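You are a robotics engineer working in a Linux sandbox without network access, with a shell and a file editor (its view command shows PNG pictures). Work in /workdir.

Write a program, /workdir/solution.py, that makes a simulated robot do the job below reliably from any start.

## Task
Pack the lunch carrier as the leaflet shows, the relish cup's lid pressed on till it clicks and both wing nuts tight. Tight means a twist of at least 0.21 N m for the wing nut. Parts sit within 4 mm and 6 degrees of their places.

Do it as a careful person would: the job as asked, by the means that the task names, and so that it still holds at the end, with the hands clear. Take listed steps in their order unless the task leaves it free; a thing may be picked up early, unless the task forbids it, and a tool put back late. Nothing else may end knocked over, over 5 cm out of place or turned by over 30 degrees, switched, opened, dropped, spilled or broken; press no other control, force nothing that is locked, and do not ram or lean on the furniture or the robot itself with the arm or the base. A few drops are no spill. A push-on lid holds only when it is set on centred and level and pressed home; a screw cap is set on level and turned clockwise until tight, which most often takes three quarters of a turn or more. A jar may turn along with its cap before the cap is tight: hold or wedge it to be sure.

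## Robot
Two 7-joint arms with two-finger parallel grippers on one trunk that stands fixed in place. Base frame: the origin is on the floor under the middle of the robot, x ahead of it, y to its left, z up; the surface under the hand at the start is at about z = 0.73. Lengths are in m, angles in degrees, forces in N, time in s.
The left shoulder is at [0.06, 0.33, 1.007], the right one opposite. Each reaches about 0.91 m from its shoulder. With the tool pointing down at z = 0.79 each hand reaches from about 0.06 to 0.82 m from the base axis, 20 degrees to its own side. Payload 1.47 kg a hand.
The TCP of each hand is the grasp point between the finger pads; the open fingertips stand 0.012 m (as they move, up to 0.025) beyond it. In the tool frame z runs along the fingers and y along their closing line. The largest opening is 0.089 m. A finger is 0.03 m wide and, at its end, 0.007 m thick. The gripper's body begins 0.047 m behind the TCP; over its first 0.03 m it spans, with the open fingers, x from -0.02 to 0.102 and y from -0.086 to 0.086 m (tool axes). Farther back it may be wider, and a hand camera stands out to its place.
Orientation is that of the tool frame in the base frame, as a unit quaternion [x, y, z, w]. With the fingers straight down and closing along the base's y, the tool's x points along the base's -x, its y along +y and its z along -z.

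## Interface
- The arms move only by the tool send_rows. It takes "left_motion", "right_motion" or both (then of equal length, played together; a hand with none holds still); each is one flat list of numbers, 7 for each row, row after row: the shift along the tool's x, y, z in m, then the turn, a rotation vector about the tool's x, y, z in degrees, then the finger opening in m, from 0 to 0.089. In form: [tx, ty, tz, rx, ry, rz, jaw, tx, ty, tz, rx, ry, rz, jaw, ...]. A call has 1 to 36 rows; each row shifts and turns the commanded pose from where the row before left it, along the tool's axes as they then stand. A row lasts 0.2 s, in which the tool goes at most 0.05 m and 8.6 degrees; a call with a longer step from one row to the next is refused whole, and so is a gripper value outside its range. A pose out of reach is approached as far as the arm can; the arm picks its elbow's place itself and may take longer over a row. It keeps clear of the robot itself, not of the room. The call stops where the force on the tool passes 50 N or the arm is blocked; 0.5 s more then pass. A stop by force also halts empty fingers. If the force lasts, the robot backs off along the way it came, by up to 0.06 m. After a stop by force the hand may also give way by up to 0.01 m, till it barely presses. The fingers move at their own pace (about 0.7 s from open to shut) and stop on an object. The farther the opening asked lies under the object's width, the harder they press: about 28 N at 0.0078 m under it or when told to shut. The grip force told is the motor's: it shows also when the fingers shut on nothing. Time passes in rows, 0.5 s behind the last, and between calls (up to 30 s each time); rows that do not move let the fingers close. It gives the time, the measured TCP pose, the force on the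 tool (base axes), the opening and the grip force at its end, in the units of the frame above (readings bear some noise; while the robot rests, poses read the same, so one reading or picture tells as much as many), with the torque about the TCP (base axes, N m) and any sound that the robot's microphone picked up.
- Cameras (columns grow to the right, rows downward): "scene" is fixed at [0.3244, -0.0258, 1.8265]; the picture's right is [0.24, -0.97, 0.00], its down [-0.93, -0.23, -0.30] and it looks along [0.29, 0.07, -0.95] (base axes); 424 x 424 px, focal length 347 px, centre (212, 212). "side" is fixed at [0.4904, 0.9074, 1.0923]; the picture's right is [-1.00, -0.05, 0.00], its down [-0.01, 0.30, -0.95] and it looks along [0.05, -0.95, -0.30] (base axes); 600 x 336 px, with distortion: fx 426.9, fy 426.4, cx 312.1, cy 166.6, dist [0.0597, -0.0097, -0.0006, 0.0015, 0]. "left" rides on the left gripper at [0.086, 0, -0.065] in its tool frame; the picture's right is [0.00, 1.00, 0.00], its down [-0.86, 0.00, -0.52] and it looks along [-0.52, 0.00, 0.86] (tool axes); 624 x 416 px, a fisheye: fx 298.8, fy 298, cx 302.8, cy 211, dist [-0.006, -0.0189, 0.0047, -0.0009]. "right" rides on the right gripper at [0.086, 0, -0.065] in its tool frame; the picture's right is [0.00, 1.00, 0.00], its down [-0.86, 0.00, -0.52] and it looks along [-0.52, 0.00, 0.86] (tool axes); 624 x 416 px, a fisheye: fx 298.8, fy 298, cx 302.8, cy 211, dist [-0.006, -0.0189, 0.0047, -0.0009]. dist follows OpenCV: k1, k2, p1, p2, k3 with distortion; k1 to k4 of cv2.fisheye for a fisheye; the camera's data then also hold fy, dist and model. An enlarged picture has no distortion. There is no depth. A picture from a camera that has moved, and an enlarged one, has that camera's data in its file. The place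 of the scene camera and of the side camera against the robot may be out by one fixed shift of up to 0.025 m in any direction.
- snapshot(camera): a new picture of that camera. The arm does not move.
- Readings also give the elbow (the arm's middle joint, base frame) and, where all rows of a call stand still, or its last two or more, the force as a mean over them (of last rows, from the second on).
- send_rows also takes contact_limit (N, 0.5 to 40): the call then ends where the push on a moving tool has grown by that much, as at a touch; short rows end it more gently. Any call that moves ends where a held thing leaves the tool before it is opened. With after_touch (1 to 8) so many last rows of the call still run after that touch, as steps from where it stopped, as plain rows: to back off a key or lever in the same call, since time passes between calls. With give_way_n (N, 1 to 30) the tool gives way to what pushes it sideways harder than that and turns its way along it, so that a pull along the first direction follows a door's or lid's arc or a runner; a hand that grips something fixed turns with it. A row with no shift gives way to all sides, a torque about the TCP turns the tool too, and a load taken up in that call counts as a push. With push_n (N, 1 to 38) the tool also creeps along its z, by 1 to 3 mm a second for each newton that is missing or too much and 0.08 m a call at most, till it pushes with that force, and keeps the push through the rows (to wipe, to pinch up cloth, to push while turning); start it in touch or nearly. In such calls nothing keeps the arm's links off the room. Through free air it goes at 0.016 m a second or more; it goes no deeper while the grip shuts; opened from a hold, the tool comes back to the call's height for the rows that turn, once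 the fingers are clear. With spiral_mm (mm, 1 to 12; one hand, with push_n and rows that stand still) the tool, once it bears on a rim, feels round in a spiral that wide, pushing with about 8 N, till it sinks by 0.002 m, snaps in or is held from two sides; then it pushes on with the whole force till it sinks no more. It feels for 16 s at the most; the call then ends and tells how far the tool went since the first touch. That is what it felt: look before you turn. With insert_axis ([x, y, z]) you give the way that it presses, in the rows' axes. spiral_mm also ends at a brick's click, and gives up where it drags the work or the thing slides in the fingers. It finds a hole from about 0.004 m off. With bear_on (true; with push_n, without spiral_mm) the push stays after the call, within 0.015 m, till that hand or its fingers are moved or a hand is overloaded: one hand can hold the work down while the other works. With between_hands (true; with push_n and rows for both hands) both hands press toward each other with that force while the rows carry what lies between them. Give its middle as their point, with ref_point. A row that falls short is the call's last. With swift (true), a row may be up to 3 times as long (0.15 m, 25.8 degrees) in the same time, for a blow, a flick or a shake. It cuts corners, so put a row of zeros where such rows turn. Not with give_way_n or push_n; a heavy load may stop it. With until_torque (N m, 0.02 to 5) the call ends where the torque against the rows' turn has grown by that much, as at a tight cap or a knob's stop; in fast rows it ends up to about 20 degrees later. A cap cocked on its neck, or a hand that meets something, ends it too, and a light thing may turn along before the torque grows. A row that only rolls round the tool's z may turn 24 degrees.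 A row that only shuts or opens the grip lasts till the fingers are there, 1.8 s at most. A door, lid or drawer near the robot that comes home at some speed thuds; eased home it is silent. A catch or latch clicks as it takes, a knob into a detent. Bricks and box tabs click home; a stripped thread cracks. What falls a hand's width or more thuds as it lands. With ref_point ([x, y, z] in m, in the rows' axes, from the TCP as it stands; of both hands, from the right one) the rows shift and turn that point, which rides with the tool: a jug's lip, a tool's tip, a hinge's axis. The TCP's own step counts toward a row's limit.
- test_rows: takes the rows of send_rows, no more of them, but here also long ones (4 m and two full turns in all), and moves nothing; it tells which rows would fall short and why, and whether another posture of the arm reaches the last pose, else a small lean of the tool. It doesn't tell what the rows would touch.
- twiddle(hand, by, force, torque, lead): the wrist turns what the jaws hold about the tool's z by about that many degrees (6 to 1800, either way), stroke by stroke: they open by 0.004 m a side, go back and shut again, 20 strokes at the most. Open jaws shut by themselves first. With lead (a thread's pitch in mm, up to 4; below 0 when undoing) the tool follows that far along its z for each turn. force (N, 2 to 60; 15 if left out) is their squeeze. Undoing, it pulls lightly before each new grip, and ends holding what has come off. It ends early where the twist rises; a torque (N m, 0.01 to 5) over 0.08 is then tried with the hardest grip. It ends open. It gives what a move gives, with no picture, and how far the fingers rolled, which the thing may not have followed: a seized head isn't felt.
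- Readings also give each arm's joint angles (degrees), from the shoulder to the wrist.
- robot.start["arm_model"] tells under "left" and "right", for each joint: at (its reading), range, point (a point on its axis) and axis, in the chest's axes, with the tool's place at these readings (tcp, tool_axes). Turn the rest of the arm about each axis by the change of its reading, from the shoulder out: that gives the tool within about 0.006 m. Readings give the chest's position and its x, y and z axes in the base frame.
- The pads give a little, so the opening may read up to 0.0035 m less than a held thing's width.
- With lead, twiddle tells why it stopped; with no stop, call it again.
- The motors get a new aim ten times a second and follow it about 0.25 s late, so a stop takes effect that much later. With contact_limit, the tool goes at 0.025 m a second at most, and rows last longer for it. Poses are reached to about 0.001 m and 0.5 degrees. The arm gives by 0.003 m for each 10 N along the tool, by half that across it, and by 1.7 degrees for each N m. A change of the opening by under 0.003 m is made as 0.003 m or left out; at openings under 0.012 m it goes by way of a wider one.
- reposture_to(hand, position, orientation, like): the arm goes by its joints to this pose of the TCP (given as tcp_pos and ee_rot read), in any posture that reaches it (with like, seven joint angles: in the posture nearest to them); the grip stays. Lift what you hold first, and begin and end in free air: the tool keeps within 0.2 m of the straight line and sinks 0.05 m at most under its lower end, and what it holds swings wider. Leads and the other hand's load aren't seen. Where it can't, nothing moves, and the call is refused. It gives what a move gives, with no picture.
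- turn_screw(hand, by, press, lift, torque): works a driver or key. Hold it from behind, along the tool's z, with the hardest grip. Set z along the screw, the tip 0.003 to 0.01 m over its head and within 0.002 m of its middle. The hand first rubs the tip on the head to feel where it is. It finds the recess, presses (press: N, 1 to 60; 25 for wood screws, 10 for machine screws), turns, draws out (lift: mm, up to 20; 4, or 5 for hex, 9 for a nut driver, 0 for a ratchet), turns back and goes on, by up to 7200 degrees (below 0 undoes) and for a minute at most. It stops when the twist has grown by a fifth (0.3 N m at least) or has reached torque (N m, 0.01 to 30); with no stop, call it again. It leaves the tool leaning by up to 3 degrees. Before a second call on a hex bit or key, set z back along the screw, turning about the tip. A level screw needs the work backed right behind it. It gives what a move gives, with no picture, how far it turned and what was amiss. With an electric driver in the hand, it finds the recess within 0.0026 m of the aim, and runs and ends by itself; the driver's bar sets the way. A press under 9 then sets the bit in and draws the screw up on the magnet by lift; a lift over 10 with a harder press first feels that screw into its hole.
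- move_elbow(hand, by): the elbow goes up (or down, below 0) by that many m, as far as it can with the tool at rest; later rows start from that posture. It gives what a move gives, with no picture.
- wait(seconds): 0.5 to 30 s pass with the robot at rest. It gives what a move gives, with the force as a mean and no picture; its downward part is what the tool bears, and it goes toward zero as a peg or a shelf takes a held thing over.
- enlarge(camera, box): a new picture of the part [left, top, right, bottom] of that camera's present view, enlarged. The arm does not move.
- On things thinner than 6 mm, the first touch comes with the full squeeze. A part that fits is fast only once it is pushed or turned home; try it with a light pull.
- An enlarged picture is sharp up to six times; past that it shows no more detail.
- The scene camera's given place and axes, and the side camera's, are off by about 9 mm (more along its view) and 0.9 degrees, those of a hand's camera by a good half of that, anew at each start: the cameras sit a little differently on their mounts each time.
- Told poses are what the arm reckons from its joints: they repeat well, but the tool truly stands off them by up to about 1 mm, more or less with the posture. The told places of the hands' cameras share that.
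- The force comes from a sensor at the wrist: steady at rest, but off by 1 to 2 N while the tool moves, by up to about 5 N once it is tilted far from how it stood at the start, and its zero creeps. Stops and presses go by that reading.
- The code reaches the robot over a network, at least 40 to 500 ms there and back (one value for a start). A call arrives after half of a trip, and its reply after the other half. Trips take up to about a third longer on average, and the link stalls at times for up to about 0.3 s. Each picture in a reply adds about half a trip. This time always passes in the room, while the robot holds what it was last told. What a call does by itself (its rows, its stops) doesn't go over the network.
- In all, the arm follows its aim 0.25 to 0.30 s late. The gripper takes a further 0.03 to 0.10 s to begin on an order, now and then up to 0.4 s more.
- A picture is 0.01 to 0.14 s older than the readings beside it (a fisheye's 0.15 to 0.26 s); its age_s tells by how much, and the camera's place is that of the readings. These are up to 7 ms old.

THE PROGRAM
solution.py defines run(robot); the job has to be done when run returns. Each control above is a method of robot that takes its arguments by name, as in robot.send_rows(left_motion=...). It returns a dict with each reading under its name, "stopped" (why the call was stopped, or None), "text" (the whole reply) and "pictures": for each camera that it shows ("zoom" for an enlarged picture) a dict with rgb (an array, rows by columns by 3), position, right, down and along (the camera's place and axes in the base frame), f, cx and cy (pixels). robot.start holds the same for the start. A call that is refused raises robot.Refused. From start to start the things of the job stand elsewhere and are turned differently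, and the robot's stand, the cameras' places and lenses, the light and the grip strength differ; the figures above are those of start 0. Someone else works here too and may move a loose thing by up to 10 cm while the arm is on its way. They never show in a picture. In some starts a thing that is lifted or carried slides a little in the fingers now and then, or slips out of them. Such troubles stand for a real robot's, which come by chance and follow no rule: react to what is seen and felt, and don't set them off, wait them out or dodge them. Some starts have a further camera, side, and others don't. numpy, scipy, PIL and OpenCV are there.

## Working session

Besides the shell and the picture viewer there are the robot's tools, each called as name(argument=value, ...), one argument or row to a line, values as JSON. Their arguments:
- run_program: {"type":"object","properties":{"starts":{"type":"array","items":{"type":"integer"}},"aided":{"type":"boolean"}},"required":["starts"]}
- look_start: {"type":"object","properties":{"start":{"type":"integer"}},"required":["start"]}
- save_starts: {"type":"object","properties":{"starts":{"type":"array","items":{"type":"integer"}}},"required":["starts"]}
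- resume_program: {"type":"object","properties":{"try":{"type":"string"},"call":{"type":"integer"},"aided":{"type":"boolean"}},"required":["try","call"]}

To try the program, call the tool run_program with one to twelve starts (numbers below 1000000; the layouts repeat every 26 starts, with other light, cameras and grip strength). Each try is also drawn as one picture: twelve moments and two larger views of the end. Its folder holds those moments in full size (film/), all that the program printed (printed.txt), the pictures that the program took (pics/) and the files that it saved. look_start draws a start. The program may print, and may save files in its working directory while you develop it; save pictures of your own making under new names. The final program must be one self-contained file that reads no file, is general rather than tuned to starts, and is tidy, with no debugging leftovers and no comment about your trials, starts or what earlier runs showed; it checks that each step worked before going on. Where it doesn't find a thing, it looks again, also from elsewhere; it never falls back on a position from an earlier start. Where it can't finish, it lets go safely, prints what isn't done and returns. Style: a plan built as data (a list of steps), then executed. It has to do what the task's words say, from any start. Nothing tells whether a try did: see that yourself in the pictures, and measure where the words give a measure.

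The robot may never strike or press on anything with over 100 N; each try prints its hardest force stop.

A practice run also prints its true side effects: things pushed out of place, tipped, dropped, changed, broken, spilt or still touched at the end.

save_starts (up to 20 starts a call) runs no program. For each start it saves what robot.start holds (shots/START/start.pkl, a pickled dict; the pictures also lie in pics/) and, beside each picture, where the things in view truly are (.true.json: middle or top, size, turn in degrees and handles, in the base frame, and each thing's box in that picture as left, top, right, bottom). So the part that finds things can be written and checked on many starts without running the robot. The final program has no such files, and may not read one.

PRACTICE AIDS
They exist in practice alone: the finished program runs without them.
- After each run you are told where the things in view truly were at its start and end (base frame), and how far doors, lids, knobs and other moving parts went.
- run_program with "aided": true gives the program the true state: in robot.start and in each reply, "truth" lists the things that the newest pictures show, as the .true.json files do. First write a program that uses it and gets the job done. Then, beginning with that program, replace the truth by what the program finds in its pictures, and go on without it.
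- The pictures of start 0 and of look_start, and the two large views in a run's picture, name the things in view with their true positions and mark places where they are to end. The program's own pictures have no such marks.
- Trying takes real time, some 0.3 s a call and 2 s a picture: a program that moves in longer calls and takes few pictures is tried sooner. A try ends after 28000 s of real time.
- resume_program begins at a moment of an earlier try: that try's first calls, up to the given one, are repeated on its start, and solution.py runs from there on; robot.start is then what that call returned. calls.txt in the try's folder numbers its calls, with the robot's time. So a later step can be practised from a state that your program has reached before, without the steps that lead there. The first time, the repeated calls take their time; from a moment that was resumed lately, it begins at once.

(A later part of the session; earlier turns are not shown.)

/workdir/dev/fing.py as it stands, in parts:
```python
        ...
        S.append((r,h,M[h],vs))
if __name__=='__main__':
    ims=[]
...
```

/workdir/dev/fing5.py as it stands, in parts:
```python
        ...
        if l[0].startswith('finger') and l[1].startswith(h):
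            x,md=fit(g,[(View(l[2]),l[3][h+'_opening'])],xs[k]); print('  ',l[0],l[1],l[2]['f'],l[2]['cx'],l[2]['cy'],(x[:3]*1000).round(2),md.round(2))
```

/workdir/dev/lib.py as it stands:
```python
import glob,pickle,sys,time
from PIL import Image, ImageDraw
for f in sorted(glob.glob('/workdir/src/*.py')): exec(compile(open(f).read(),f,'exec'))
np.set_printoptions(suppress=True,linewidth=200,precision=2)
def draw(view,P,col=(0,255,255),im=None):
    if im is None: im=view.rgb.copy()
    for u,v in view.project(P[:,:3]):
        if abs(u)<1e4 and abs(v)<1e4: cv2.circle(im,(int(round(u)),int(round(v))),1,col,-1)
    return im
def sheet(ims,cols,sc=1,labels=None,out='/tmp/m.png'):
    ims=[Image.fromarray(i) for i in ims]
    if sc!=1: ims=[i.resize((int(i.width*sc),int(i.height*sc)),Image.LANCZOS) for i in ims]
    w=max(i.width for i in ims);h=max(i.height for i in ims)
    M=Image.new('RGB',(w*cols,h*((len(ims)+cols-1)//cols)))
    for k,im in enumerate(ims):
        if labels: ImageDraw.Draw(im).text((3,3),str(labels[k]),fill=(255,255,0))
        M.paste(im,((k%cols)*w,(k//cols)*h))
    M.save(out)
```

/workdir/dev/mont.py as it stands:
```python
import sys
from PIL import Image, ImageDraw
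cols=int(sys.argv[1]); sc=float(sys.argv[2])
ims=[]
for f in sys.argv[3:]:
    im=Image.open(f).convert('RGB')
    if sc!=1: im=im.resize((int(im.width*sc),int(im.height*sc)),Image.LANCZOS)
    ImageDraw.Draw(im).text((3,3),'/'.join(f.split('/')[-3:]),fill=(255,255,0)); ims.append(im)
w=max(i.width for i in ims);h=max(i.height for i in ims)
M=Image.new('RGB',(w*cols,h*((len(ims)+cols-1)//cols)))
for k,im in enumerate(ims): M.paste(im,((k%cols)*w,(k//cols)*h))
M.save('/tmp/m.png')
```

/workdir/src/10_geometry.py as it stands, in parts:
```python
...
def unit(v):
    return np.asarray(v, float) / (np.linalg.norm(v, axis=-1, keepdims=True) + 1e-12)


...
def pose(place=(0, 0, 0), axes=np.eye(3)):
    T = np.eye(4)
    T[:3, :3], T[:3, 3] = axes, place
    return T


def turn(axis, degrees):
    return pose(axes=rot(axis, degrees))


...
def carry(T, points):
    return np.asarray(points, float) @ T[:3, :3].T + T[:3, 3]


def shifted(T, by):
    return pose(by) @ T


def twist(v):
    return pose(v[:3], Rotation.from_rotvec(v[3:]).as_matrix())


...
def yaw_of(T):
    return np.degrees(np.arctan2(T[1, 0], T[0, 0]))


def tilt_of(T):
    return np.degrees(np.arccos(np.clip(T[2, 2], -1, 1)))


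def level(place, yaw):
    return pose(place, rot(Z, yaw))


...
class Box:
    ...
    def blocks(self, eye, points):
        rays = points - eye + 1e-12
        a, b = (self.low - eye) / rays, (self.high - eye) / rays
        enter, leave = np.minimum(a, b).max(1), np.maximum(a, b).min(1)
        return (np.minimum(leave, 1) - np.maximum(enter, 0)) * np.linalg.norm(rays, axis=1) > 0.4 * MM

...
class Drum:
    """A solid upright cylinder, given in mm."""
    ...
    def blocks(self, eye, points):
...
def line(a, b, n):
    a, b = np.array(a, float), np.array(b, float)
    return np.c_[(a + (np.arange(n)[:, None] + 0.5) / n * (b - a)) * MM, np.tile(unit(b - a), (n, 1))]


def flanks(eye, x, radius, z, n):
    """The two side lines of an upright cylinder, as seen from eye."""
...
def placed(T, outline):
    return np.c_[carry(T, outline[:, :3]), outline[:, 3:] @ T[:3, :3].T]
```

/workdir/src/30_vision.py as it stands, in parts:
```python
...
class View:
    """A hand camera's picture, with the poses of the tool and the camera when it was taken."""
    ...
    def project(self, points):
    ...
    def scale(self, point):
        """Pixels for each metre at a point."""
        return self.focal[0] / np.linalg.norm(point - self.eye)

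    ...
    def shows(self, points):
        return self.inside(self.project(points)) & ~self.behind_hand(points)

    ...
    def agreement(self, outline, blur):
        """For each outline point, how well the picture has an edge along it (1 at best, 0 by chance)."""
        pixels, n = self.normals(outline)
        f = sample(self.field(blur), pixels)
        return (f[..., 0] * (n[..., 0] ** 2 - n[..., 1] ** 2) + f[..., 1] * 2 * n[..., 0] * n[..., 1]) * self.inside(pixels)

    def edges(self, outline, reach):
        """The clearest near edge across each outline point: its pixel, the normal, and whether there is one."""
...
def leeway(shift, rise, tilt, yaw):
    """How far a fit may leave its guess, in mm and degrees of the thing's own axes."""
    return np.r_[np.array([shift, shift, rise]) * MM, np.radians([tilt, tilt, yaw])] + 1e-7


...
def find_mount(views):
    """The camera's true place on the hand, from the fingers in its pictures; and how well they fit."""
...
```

View /tmp/a.png

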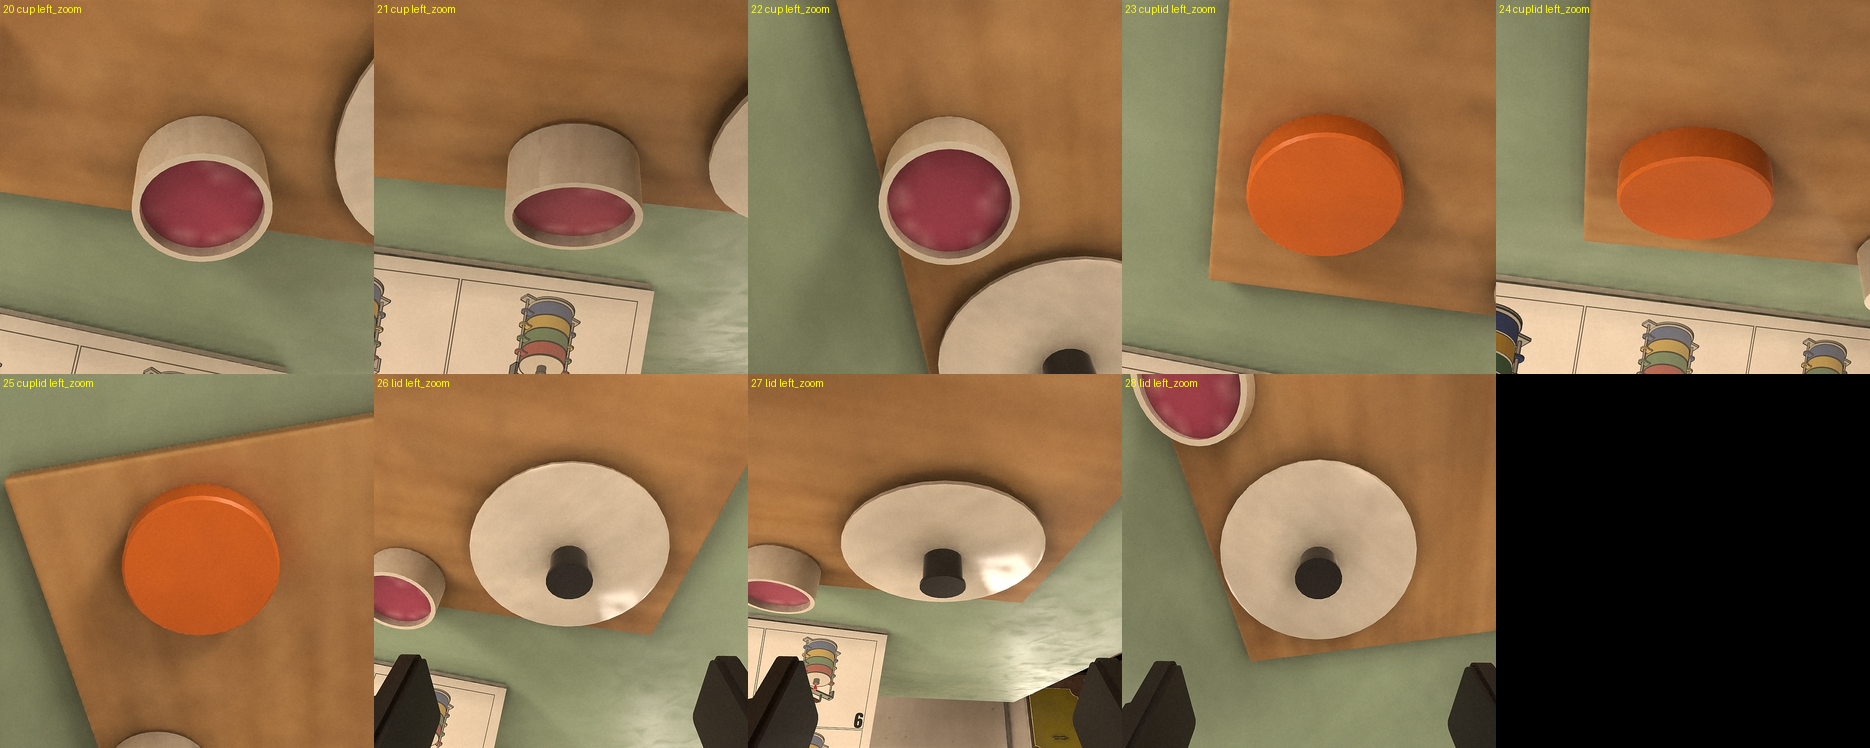

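View /tmp/b.png

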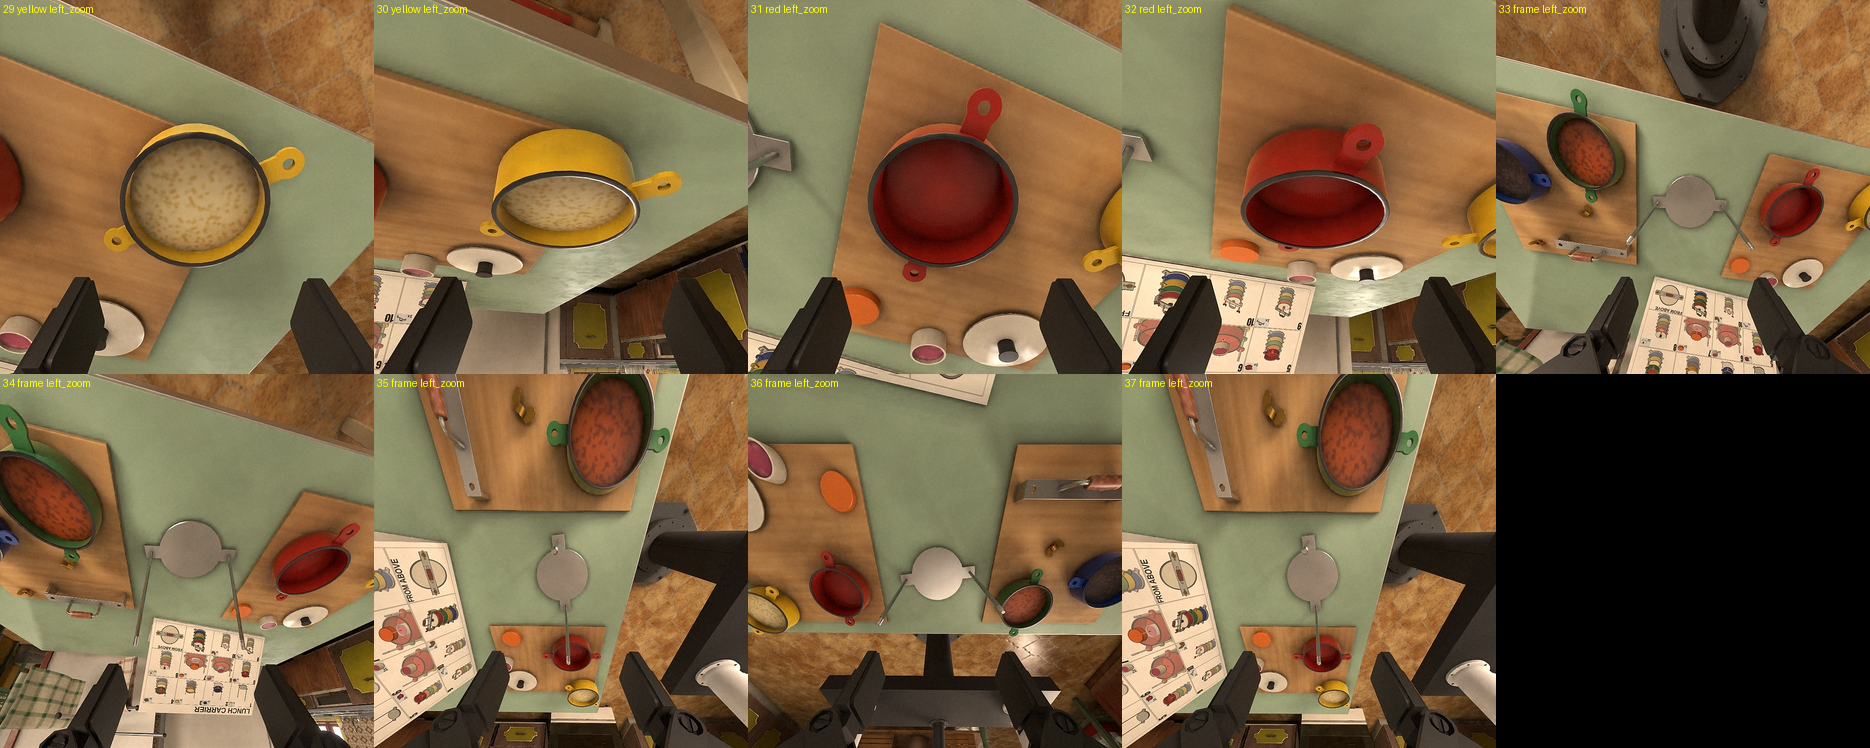

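```bash
cd /workdir; ls runs/003_start9 runs/003_start9/pics | head -40; python dev/mont.py 3 1 $(ls runs/003_start9/pics/*zoom*.png | head -6)
```

```text
runs/003_start9:
calls.txt
film
film.png
pics
printed.txt
solution.py
z0.png
z1.png
z2.png
z3.png
z4.png

runs/003_start9/pics:
000_left.json
000_left.png
000_right.json
000_right.png
000_scene.json
000_scene.png
000_side.json
000_side.png
001_zoom.json
001_zoom.png
002_zoom.json
002_zoom.png
003_zoom.json
003_zoom.png
004_zoom.json
004_zoom.png
005_zoom.json
005_zoom.png
```

View /tmp/m.png

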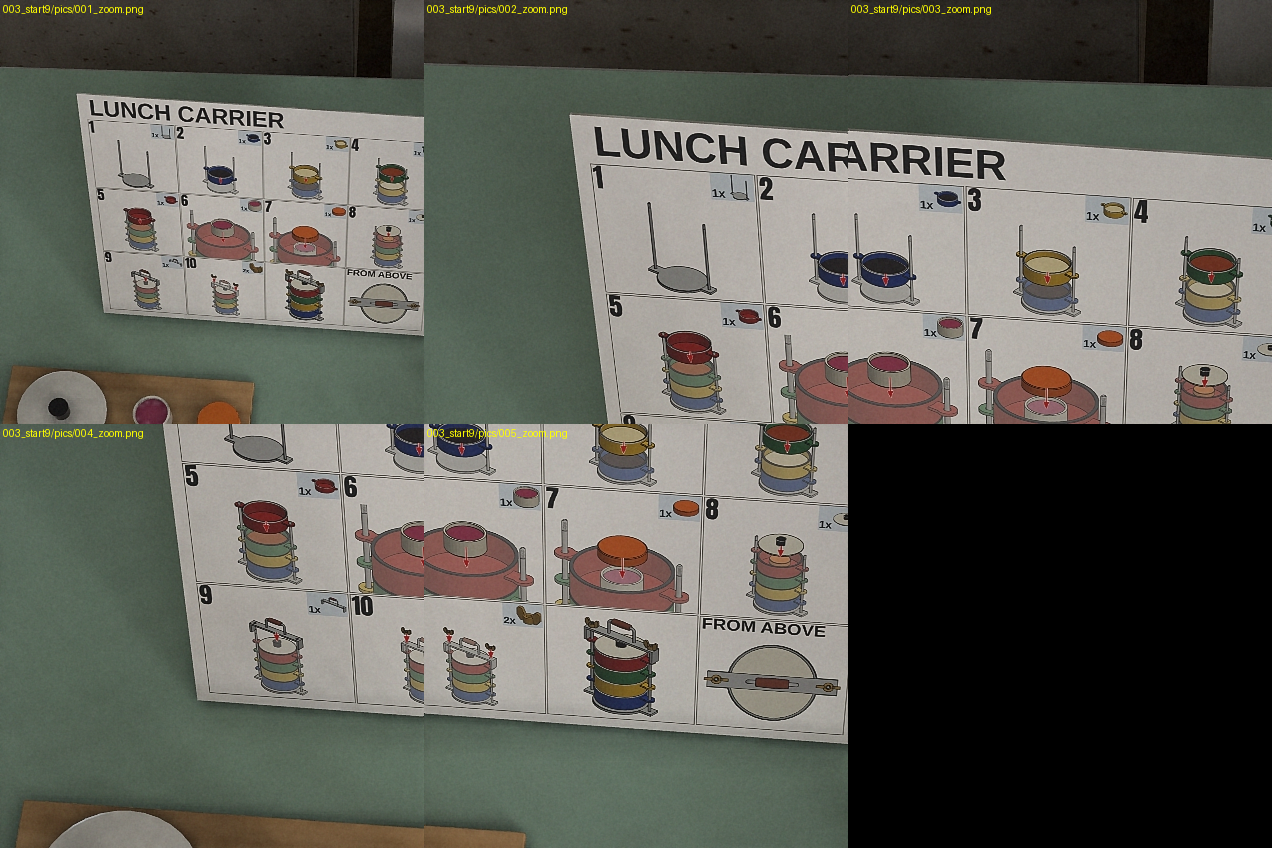

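```bash
cd /workdir; cat > /tmp/c.py <<'E'
exec(open('/workdir/dev/lib.py').read())
L=pickle.load(open('runs/007_start6/log.pkl','rb'))
def crop(i,b,s): 
    im=L[i][2]['rgb'][b[1]:b[3],b[0]:b[2]]; return cv2.resize(im,None,fx=s,fy=s,interpolation=cv2.INTER_CUBIC)
im=np.array(Image.open('runs/003_start9/pics/005_zoom.png').convert('RGB'))
sheet([crop(12,(150,240,500,420),2.6),crop(17,(260,400,500,545),3.7),crop(15,(200,170,470,450),2),cv2.resize(im[180:310,0:250],None,fx=3.7,fy=3.7,interpolation=cv2.INTER_CUBIC)],2)
E
python /tmp/c.py
```

```text
(no output)
```

View /tmp/m.png

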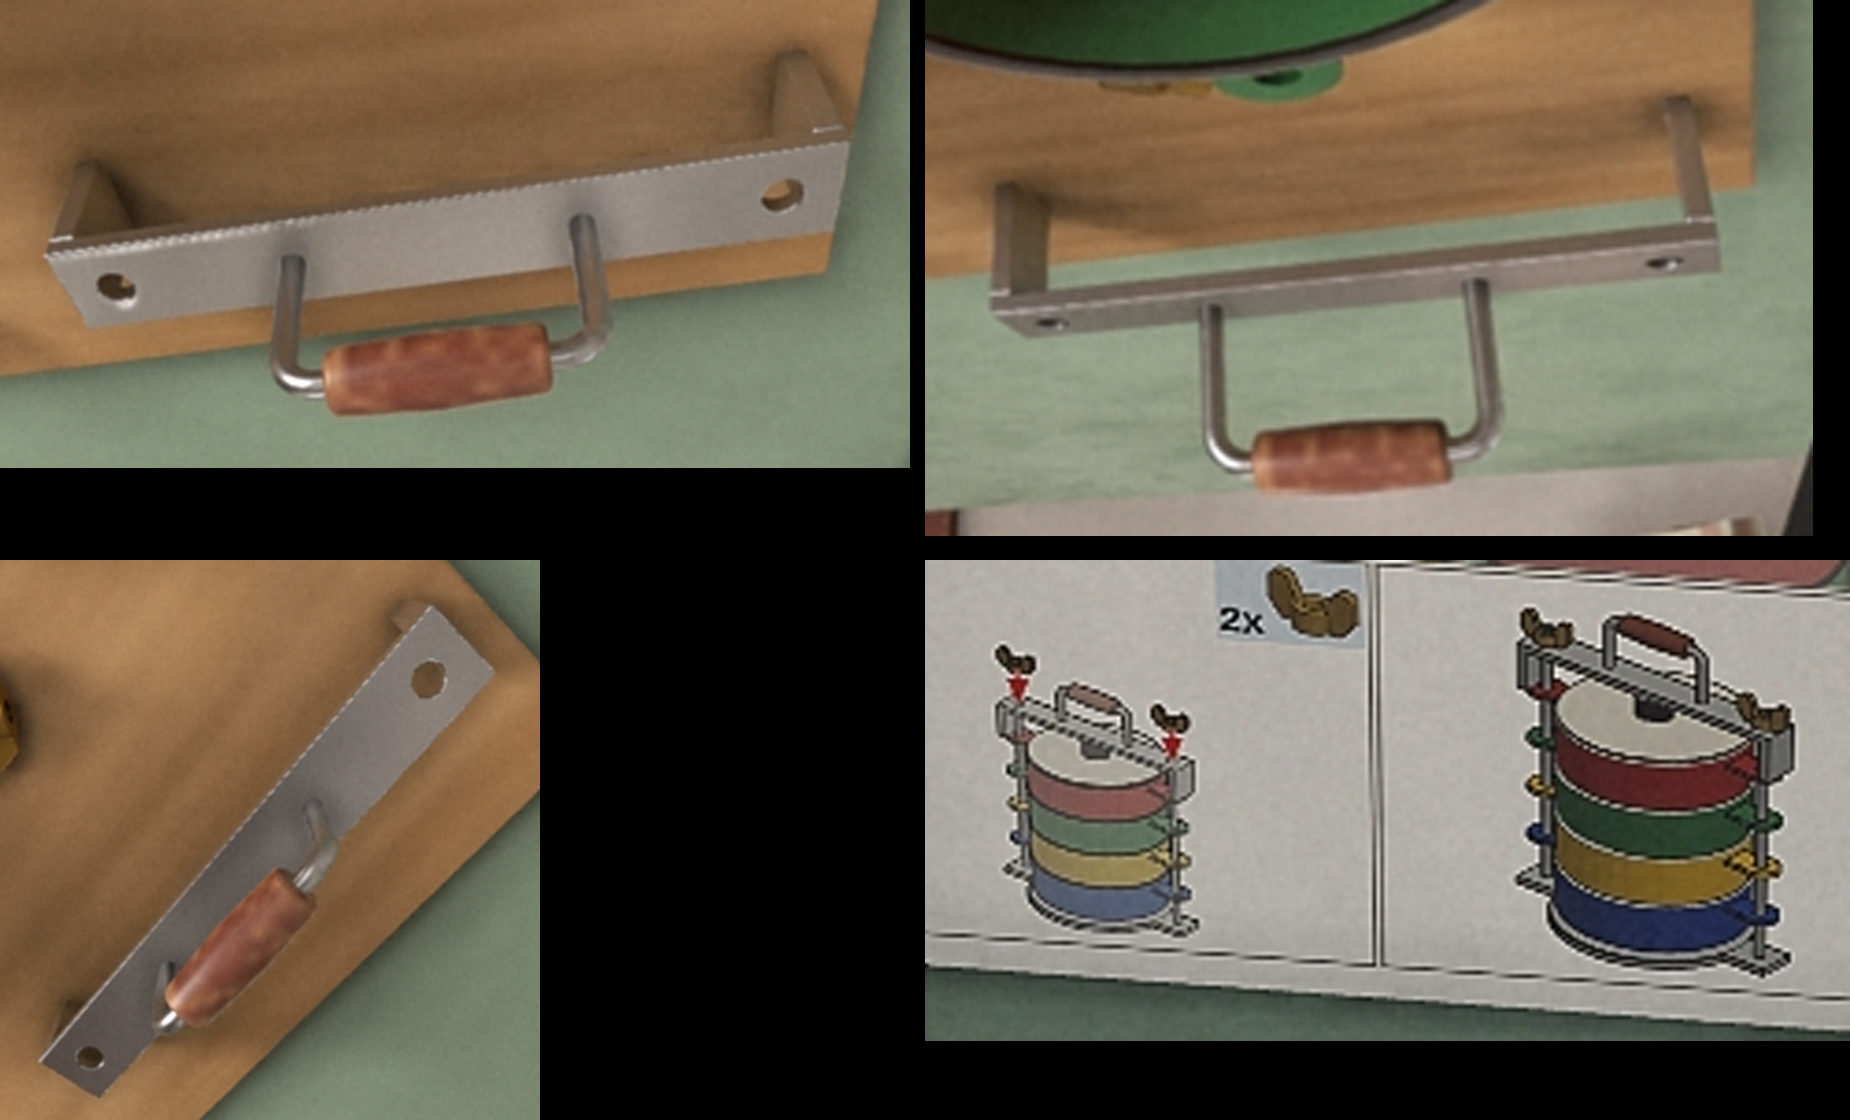

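```bash
cd /workdir; cat > dev/fitparts.py <<'E'
exec(open('/workdir/dev/lib.py').read())
from scipy.optimize import least_squares
L=pickle.load(open('runs/007_start6/log.pkl','rb'))
M={}
for h,i in(('left',1),('right',3)):
    M[h],q=find_mount([View(L[i][2],CAMERA_MOUNT,L[i][3][h+'_opening'])]); print(h,q)
def V(i):
    h=L[i][1].split('_')[0]; return View(L[i][2],M[h],L[i][3][h+'_opening'])
def near(eye,r,z,n,x=0):
    a=np.degrees(np.arctan2(eye[1],eye[0]-x*MM)); d=np.hypot(eye[1],eye[0]-x*MM)/MM
    if d<r*1.1: return np.zeros((0,6))
    w=np.degrees(np.arccos(r/d)); return arc((x,0,z),r,n,a-w,a+w)
def fit(name,f,p,T,ids,fixed=(),sig=(3,1e-3,1e-3,3),vis=None,reaches=(1.5,1,.7,.5,.4),cols=3,sc=1,own=None):
    views=[V(i) for i in ids]; keys=[k for k in p if k not in fixed]
    x=np.zeros(6+len(keys)+2*len(views)); s=np.r_[leeway(*sig)*1000,np.ones(len(keys))*2,np.ones(2*len(views))*.15]
    def state(x): return T@twist(x[:6]/1000),{**p,**{k:p[k]+v for k,v in zip(keys,x[6:])}}
    def off(x,j): return views[j].camera[:3,:2]@x[6+len(keys)+2*j:][:2]*MM
    for reach in reaches:
        A,q=state(x); marks=[]
        for j,v in enumerate(views):
            eye=carry(inv(A),v.eye); o=f(eye,**q); P=placed(shifted(A,off(x,j)),o)
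            px,n,ok=v.edges(P,max(2,reach*MM*v.scale(P[:,:3].mean(0)))); ok&=v.shows(P[:,:3])
            if own: ok&=~own(eye,o[:,:3],q)
            marks.append((v,eye,px,n,ok))
        def res(x):
            A,q=state(x)
            return np.concatenate([((v.project(carry(A,f(eye,**q)[:,:3])+off(x,j))-px)*n).sum(1)[ok] for j,(v,eye,px,n,ok) in enumerate(marks)]+[x/s])
        x=least_squares(res,x,loss='cauchy',f_scale=1).x
    A,q=state(x); r=res(x)
    print(name,(A[:3,3]*1000).round(1),round(yaw_of(A),1),round(tilt_of(A),1),{k:round(float(v),2) for k,v in q.items()},'mad',np.median(np.abs(r)).round(2))
    return [draw(v,placed(shifted(A,off(x,j)),f(eye,**q)[ok])) for j,(v,eye,px,n,ok) in enumerate(marks)]
def cup(eye,R,r,h,R0,zf): return np.vstack([arc((0,0,h),R,40),arc((0,0,h),r,40),flanks(eye,0,R0,(2,h-2),6),near(eye,R0,0,16),near(-eye*100,r,zf,12)[3:9]])
def cuplid(eye,R,r,h,c): return np.vstack([arc((0,0,h),r,40),flanks(eye,0,R,(1,h-c-1),4),near(eye,R,0,16),near(eye,R,h-c,16)])
def lid(eye,R,z,k,h,s,z2): return np.vstack([arc((0,0,z),R,50),arc((0,0,h),k,24),flanks(eye,0,s,(z+2,h-6),4),near(eye,s,z2,10)])
def handle(eye,a,b,z,hx,hr,gz,gr,wx,wr,t,gl):
    to=eye/MM-(0,0,gz); ang=np.arctan2(to[2],to[1])+np.array([-1,1])*np.arccos(7/np.hypot(to[1],to[2]))
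    sy=np.sign(eye[1])
    return np.vstack([line((-a+2,s*b,z),(a-2,s*b,z),24) for s in(-1,1)]+[line((s*a,-b+1,z),(s*a,b-1,z),6) for s in(-1,1)]+[arc((s*hx,0,z),hr,12) for s in(-1,1)]
      +[line((-10,gr*np.cos(u),gz+gr*np.sin(u)),(10,gr*np.cos(u),gz+gr*np.sin(u)),8) for u in ang]+[flanks(eye,s*wx,wr,(z+6,gz-12),6) for s in(-1,1)]+[line((-a+8,sy*b,z-t),(a-8,sy*b,z-t),24)])
if __name__=='__main__':
  ims=[]
  ims+=fit('cup',cup,dict(R=23,r=20.5,h=24,R0=23,zf=18),level((.77,.29,.738),0),[20,21,22],sig=(3,1,1e-3,1e-3))
  ims+=fit('cuplid',cuplid,dict(R=26.5,r=25.5,h=12,c=1),level((.735,.188,.738),0),[23,24,25],sig=(3,1,1e-3,1e-3))
  ims+=fit('lid',lid,dict(R=56,z=6,k=11,h=27,s=10,z2=6),level((.733,.385,.738),0),[26,27,28],sig=(3,1,1e-3,1e-3),fixed=['h'],reaches=(2,2,1.5,1,.7,.5))
  ims+=fit('handle',handle,dict(a=86,b=12,z=33,hx=74,hr=4,gz=71,gr=8,wx=30,wr=2.5,t=5,gl=22),level((.735,-.21,.738),-90),[12,13,14,15,17],sig=(3,1e-3,1e-3,2),reaches=(4,3,2,1.5,1,.7))
  sheet(ims,5,.6)
E
python dev/fitparts.py
```

```text
left 0.9903846153846154
right 0.9903846153846154
cup [770.2 289.7 739.3] -0.0 0.0 {'R': 22.93, 'r': 20.35, 'h': 22.01, 'R0': 22.98, 'zf': 17.49} mad 0.12
cuplid [735.3 187.6 737.6] -0.0 0.0 {'R': 26.5, 'r': 25.44, 'h': 11.89, 'c': 0.9} mad 0.18
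lid [733.3 384.6 737.2] -0.0 0.0 {'R': 55.88, 'z': 7.9, 'k': 12.39, 'h': 27.0, 's': 10.68, 'z2': 8.7} mad 0.17
handle [ 735.9 -210.2  738. ] -90.0 0.0 {'a': 85.81, 'b': 12.05, 'z': 35.12, 'hx': 73.84, 'hr': 4.01, 'gz': 72.28, 'gr': 7.45, 'wx': 30.05, 'wr': 0.9, 't': 4.06, 'gl': 22.0} mad 0.3
```

View /tmp/m.png

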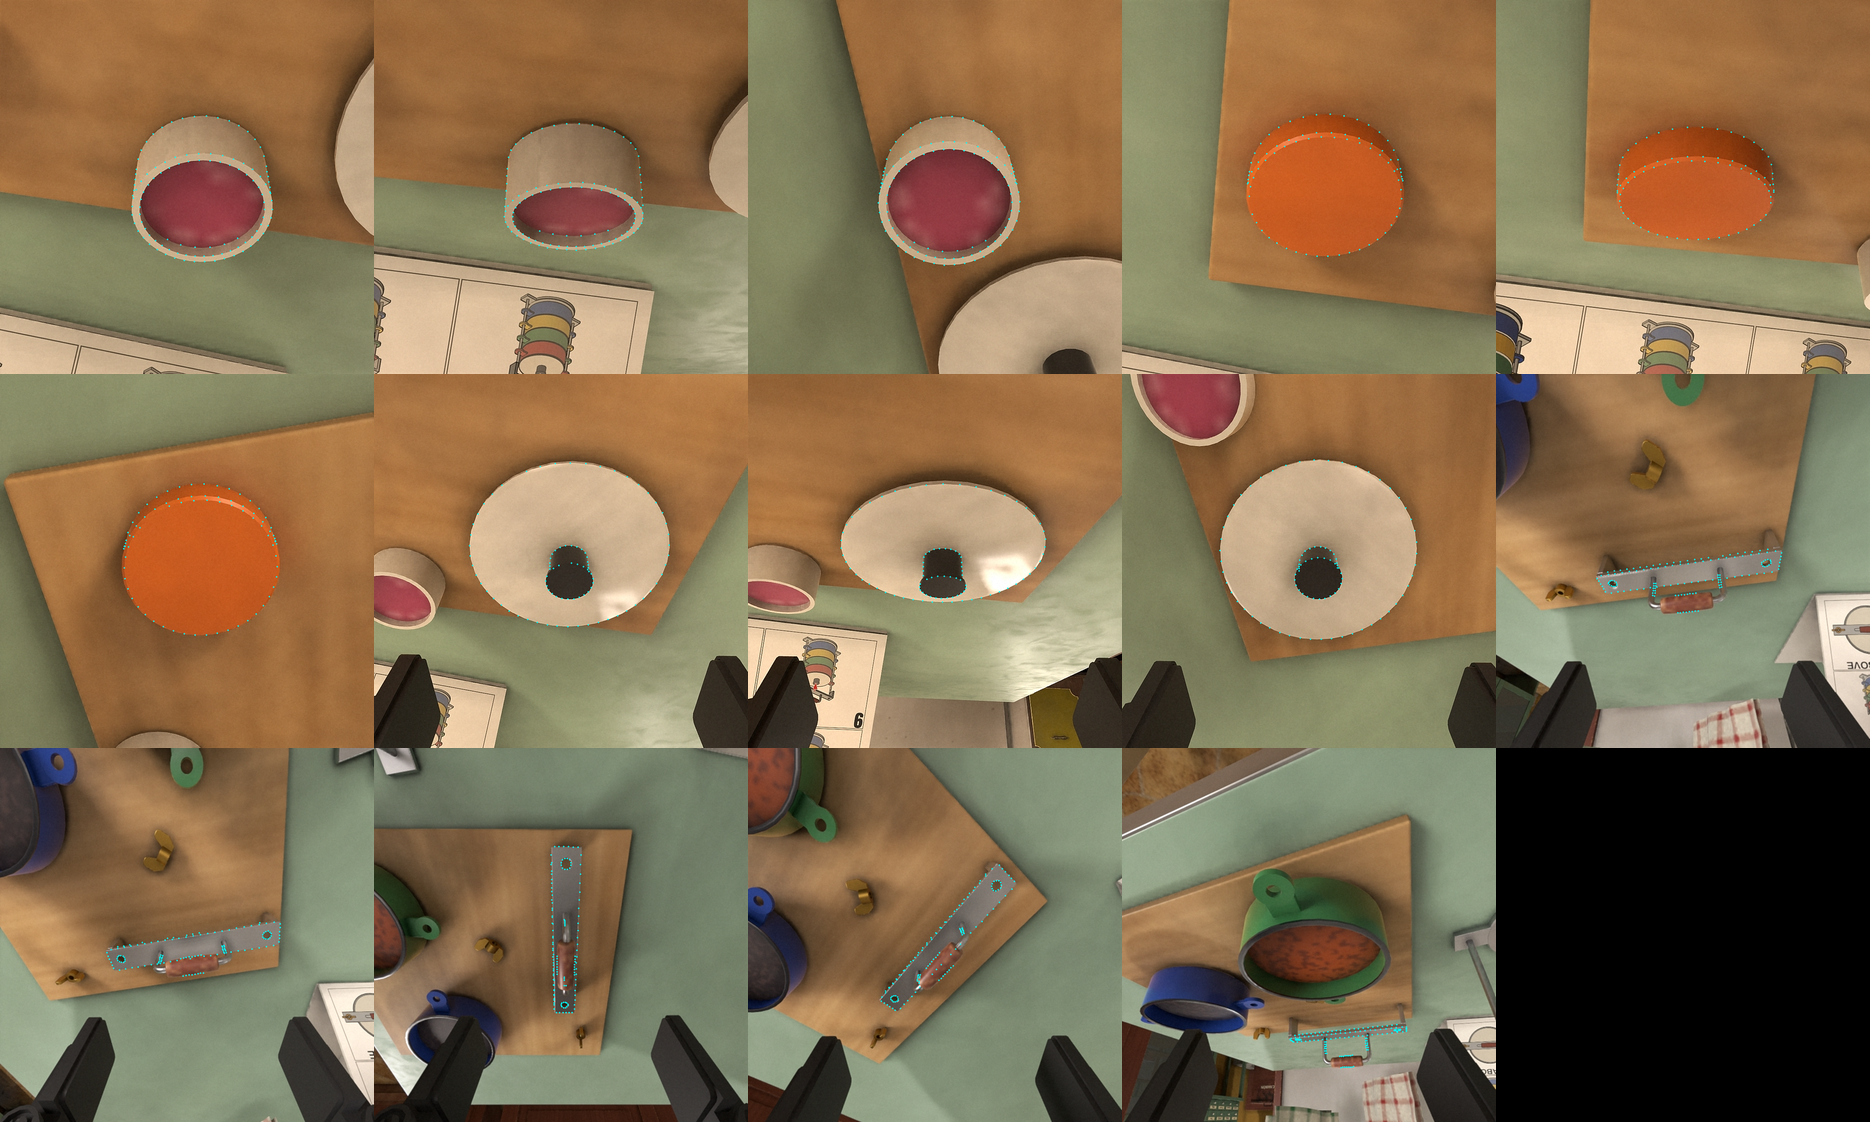

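```bash
cd /workdir; cat > dev/fit2.py <<'E'
__name__='x'
exec(open('/workdir/dev/fitparts.py').read())
def nut(eye,R,h,r,t,x1,x2,z2,x3,z3,x4,z4,x5,z0):
    sy=np.sign(eye[1]); up=eye[2]>h*MM
    parts=[flanks(eye,0,R,(.5,h-.5),4), arc((0,0,h if up else 0),r,12)]
    for a in (90,270): parts+=[arc((0,0,h),R,8,a-60,a+60),arc((0,0,0),R,8,a-60,a+60)]
    for s in(-1,1):
      for y in (-t,t):
        P=lambda x,z:(s*x,y,z)
        parts+=[line(P(7.5,z0),P(x1,z0),2),line(P(x1,z0),P(x2,z2),6)[1:-1],line(P(x2,z2),P(x3,z3),6)[1:-1],line(P(12,z4),P(14,z4),2),line(P(x4,16),P(x5,9),6)]
    return np.vstack(parts)
def own(eye,P,q):
    hid=Drum(q['R']-.15,(0.1,q['h']-.1)).blocks(eye,P)
    # wings: convex prisms
    poly=np.array([(4.5,q['z0']),(q['x1'],q['z0']),(q['x2'],q['z2']),(q['x3'],q['z3']),(14.5,q['z4']),(11,q['z4']),(4.5,8)])
    for k in np.linspace(.3,25,60):
        Q=(P+unit(eye-P)*k*MM)/MM
        d=np.array([cv2.pointPolygonTest(poly.astype(np.float32),(float(abs(a)),float(c)),True) for a,b,c in Q])
        hid|=(d>.1)&(np.abs(Q[:,1])<q['t']-.1)
    return hid
p=dict(R=7,h=9,r=3.2,t=1.75,x1=11,x2=16,z2=8,x3=15.5,z3=17,x4=9.5,z4=19,x5=5,z0=0.5)
ims=[]
for fl in (0,180):
  for tl in (90,-90):
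    T=level((.6495,-.225,.745),-40+fl)@turn(X,tl)@pose((0,0,-.0095))
    o=nut(carry(inv(T),V(4).eye),**p); print(fl,tl,V(4).agreement(placed(T,o),6).mean())
    ims.append(draw(V(4),placed(T,o)))
T=level((.7605,-.365,.738),-90)
for i in (9,11): ims.append(draw(V(i),placed(T,nut(carry(inv(T),V(i).eye),**p))))
sheet(ims,3,1)
E
python dev/fit2.py
```

```text
left 0.9903846153846154
right 0.9903846153846154
0 90 0.39506760213280395
0 -90 0.27067546275852883
180 90 0.2706754627590201
180 -90 0.39506760213278075
```

View /tmp/m.png

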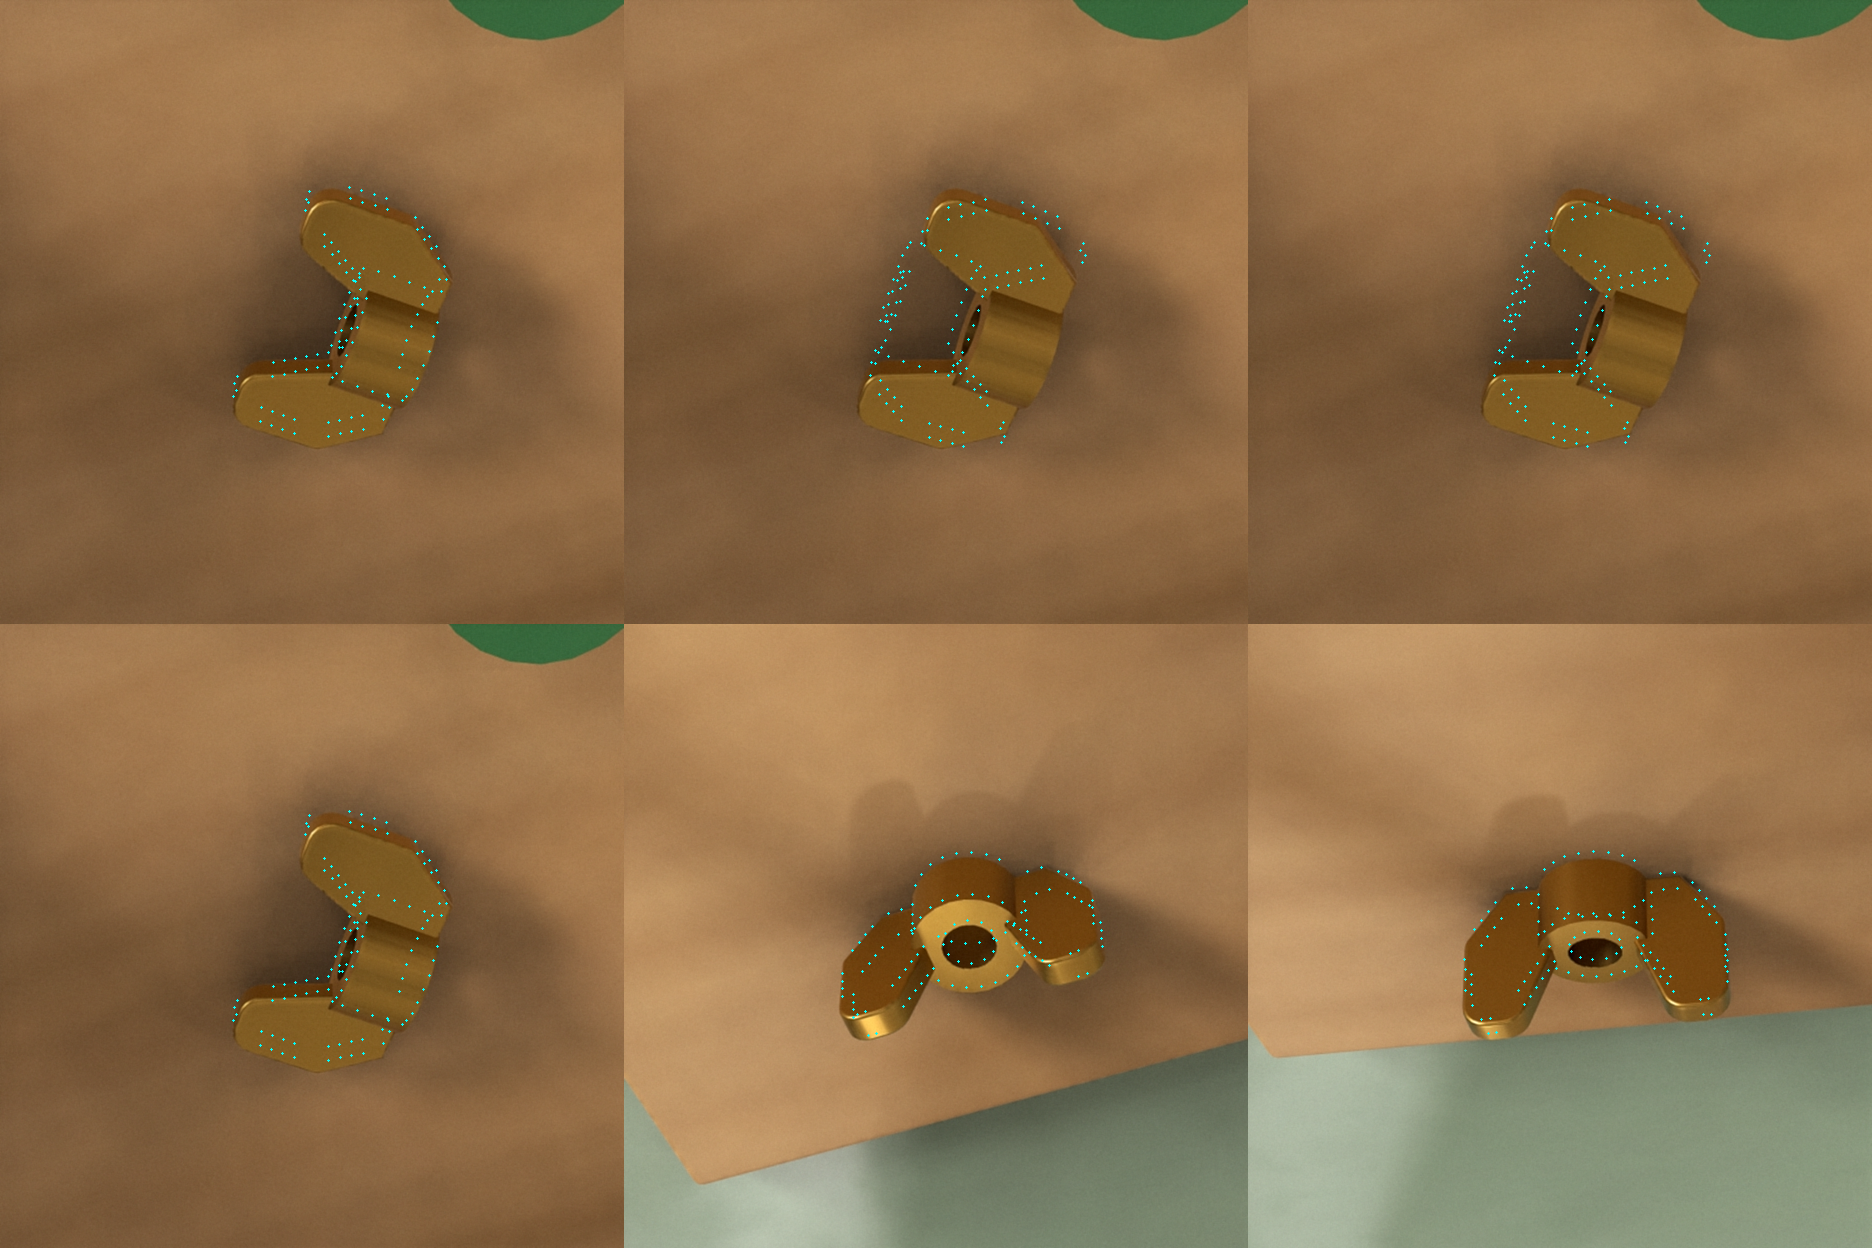

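```bash
cd /workdir; cat > dev/fit3.py <<'E'
s=open('/workdir/dev/fit2.py').read().split('ims=[]\nfor fl')[0]
exec(s)
p.update(x1=10.5,z2=9,x4=9,x5=5)
T=level((.6500,-.2258,.745),-40)@turn(X,90)@pose((0,0,-.0095))
ims=fit('nutL',nut,p,T,[4,5,6,7,8],sig=(3,3,5,5),own=own,reaches=(1.2,1,.8,.6,.5,.4,.3,.3),fixed=['z0'])
T=level((.7612,-.365,.738),-90)
ims+=fit('nutU',nut,p,T,[9,10,11],sig=(3,1e-3,1e-3,5),own=own,reaches=(1.2,1,.8,.6,.5,.4,.3,.3))
sheet([i[130:500,130:500] for i in ims],4,1.25)
def frame(eye,R,z,a,b,r,H,rx):
    return np.vstack([arc((0,0,z),R,24,20,160),arc((0,0,z),R,24,200,340)]+[line((s*62,t*b,z),(s*(a-1),t*b,z),5) for s in(-1,1) for t in(-1,1)]+[line((s*a,-10,z),(s*a,10,z),5) for s in(-1,1)]+[flanks(eye,s*rx,r,(20,198),20) for s in(-1,1)]+[arc((s*rx,0,H),2.3,8) for s in(-1,1)])
fit('frame',frame,dict(R=60,z=4,a=86,b=12,r=3,H=200,rx=74),level((.59,.013,.73),-83),[33,34,35,36],sig=(3,1e-3,1e-3,2),reaches=(3,2,2,1.5,1,1))
def pan(eye,R,r,z,Rw,zb,zf,rf,ze,re,rh,w,Rb):
    return np.vstack([arc((0,0,z),R,40),arc((0,0,z),r,40),flanks(eye,0,Rw,(8,34),6),near(eye,Rb,zb,20)[3:-3],near(-eye*100,rf,zf,24)[6:18]]+[arc((s*74,0,ze),rh,10) for s in(-1,1)]+[arc((74,0,ze),re,14,-120,120),arc((-74,0,ze),re,14,60,300)]+[line((s*58,t*w,ze),(s*64,t*w,ze),3) for s in(-1,1) for t in(-1,1)])
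ownp=lambda eye,P,q: Drum(54,(5,39)).blocks(eye,P)&(np.hypot(P[:,0],P[:,1])>.057)
ims=[]
for n,T,ids in(('green',level((.53,-.188,.738),178),[16,17]),('blue',level((.588,-.349,.738),91),[18,19]),('yellow',level((.51,.429,.738),137),[29,30]),('red',level((.56,.23,.738),0),[31,32])):
    ims+=fit(n,pan,dict(R=56,r=52.1,z=41,Rw=55,zb=3,zf=26 if n!='red' else 5,rf=52.5,ze=33.5,re=10.95,rh=4.1,w=8,Rb=55),T,ids,sig=(3,1e-3,1e-3,2),reaches=(3,2,2,1.5,1,1),own=ownp,fixed=['rf'])
sheet(ims,4,.75,out='/tmp/b.png')
E
python dev/fit3.py
```

```text
left 0.9903846153846154
right 0.9903846153846154
nutL [ 656.7 -218.   745.3] -40.4 90.1 {'R': 6.96, 'h': 9.1, 'r': 3.24, 't': 1.84, 'x1': 11.18, 'x2': 15.96, 'z2': 7.08, 'x3': 15.89, 'z3': 17.0, 'x4': 7.87, 'z4': 18.71, 'x5': 5.13, 'z0': 0.5} mad 0.27
nutU [ 761.2 -365.3  738. ] -89.9 0.0 {'R': 7.01, 'h': 8.97, 'r': 3.29, 't': 1.91, 'x1': 10.88, 'x2': 15.97, 'z2': 7.16, 'x3': 15.96, 'z3': 17.0, 'x4': 7.88, 'z4': 18.5, 'x5': 5.35, 'z0': 0.22} mad 0.27
frame [591.2  13.5 730. ] -82.8 0.0 {'R': 59.75, 'z': 1.75, 'a': 86.22, 'b': 13.04, 'r': 2.78, 'H': 198.48, 'rx': 74.34} mad 0.27Traceback (most recent call last):
  File "/workdir/dev/fit3.py", line 17, in <module>
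    ims+=fit(n,pan,dict(R=56,r=52.1,z=41,Rw=55,zb=3,zf=26 if n!='red' else 5,rf=52.5,ze=33.5,re=10.95,rh=4.1,w=8,Rb=55),T,ids,sig=(3,1e-3,1e-3,2),reaches=(3,2,2,1.5,1,1),own=ownp,fixed=['rf'])
         ~~~^^^^^^^^^^^^^^^^^^^^^^^^^^^^^^^^^^^^^^^^^^^^^^^^^^^^^^^^^^^^^^^^^^^^^^^^^^^^^^^^^^^^^^^^^^^^^^^^^^^^^^^^^^^^^^^^^^^^^^^^^^^^^^^^^^^^^^^^^^^^^^^^^^^^^^^^^^^^^^^^^^^^^^^^^^^^^^^^^^^^
  File "<string>", line 28, in fit
    return func(*args, **kwargs)
    result = trf(vector_fun.fun, vector_fun.jac, x0, f0, J0, lb, ub, ftol, xtol,
                 gtol, max_nfev, x_scale, loss_function, tr_solver,
                 tr_options.copy(), verbose, callback=callback_wrapped)
    return trf_no_bounds(
        fun, jac, x0, f0, J0, ftol, xtol, gtol, max_nfev, x_scale,
        loss_function, tr_solver, tr_options, verbose, callback=callback)
    f_new = fun(x_new)
    self._update_fun()
    ~~~~~~~~~~~~~~~~^^
    self.f = self.fun_wrapped(xp_copy(self.x))
             ~~~~~~~~~~~~~~~~^^^^^^^^^^^^^^^^^
    return np.atleast_1d(self.fun(x))
                         ~~~~~~~~^^^
    return self.f(x, *self.args, **self.kwargs)
           ~~~~~~^^^^^^^^^^^^^^^^^^^^^^^^^^^^^^
  File "<string>", line 27, in res
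ValueError: operands could not be broadcast together with shapes (178,2) (166,2) 
```

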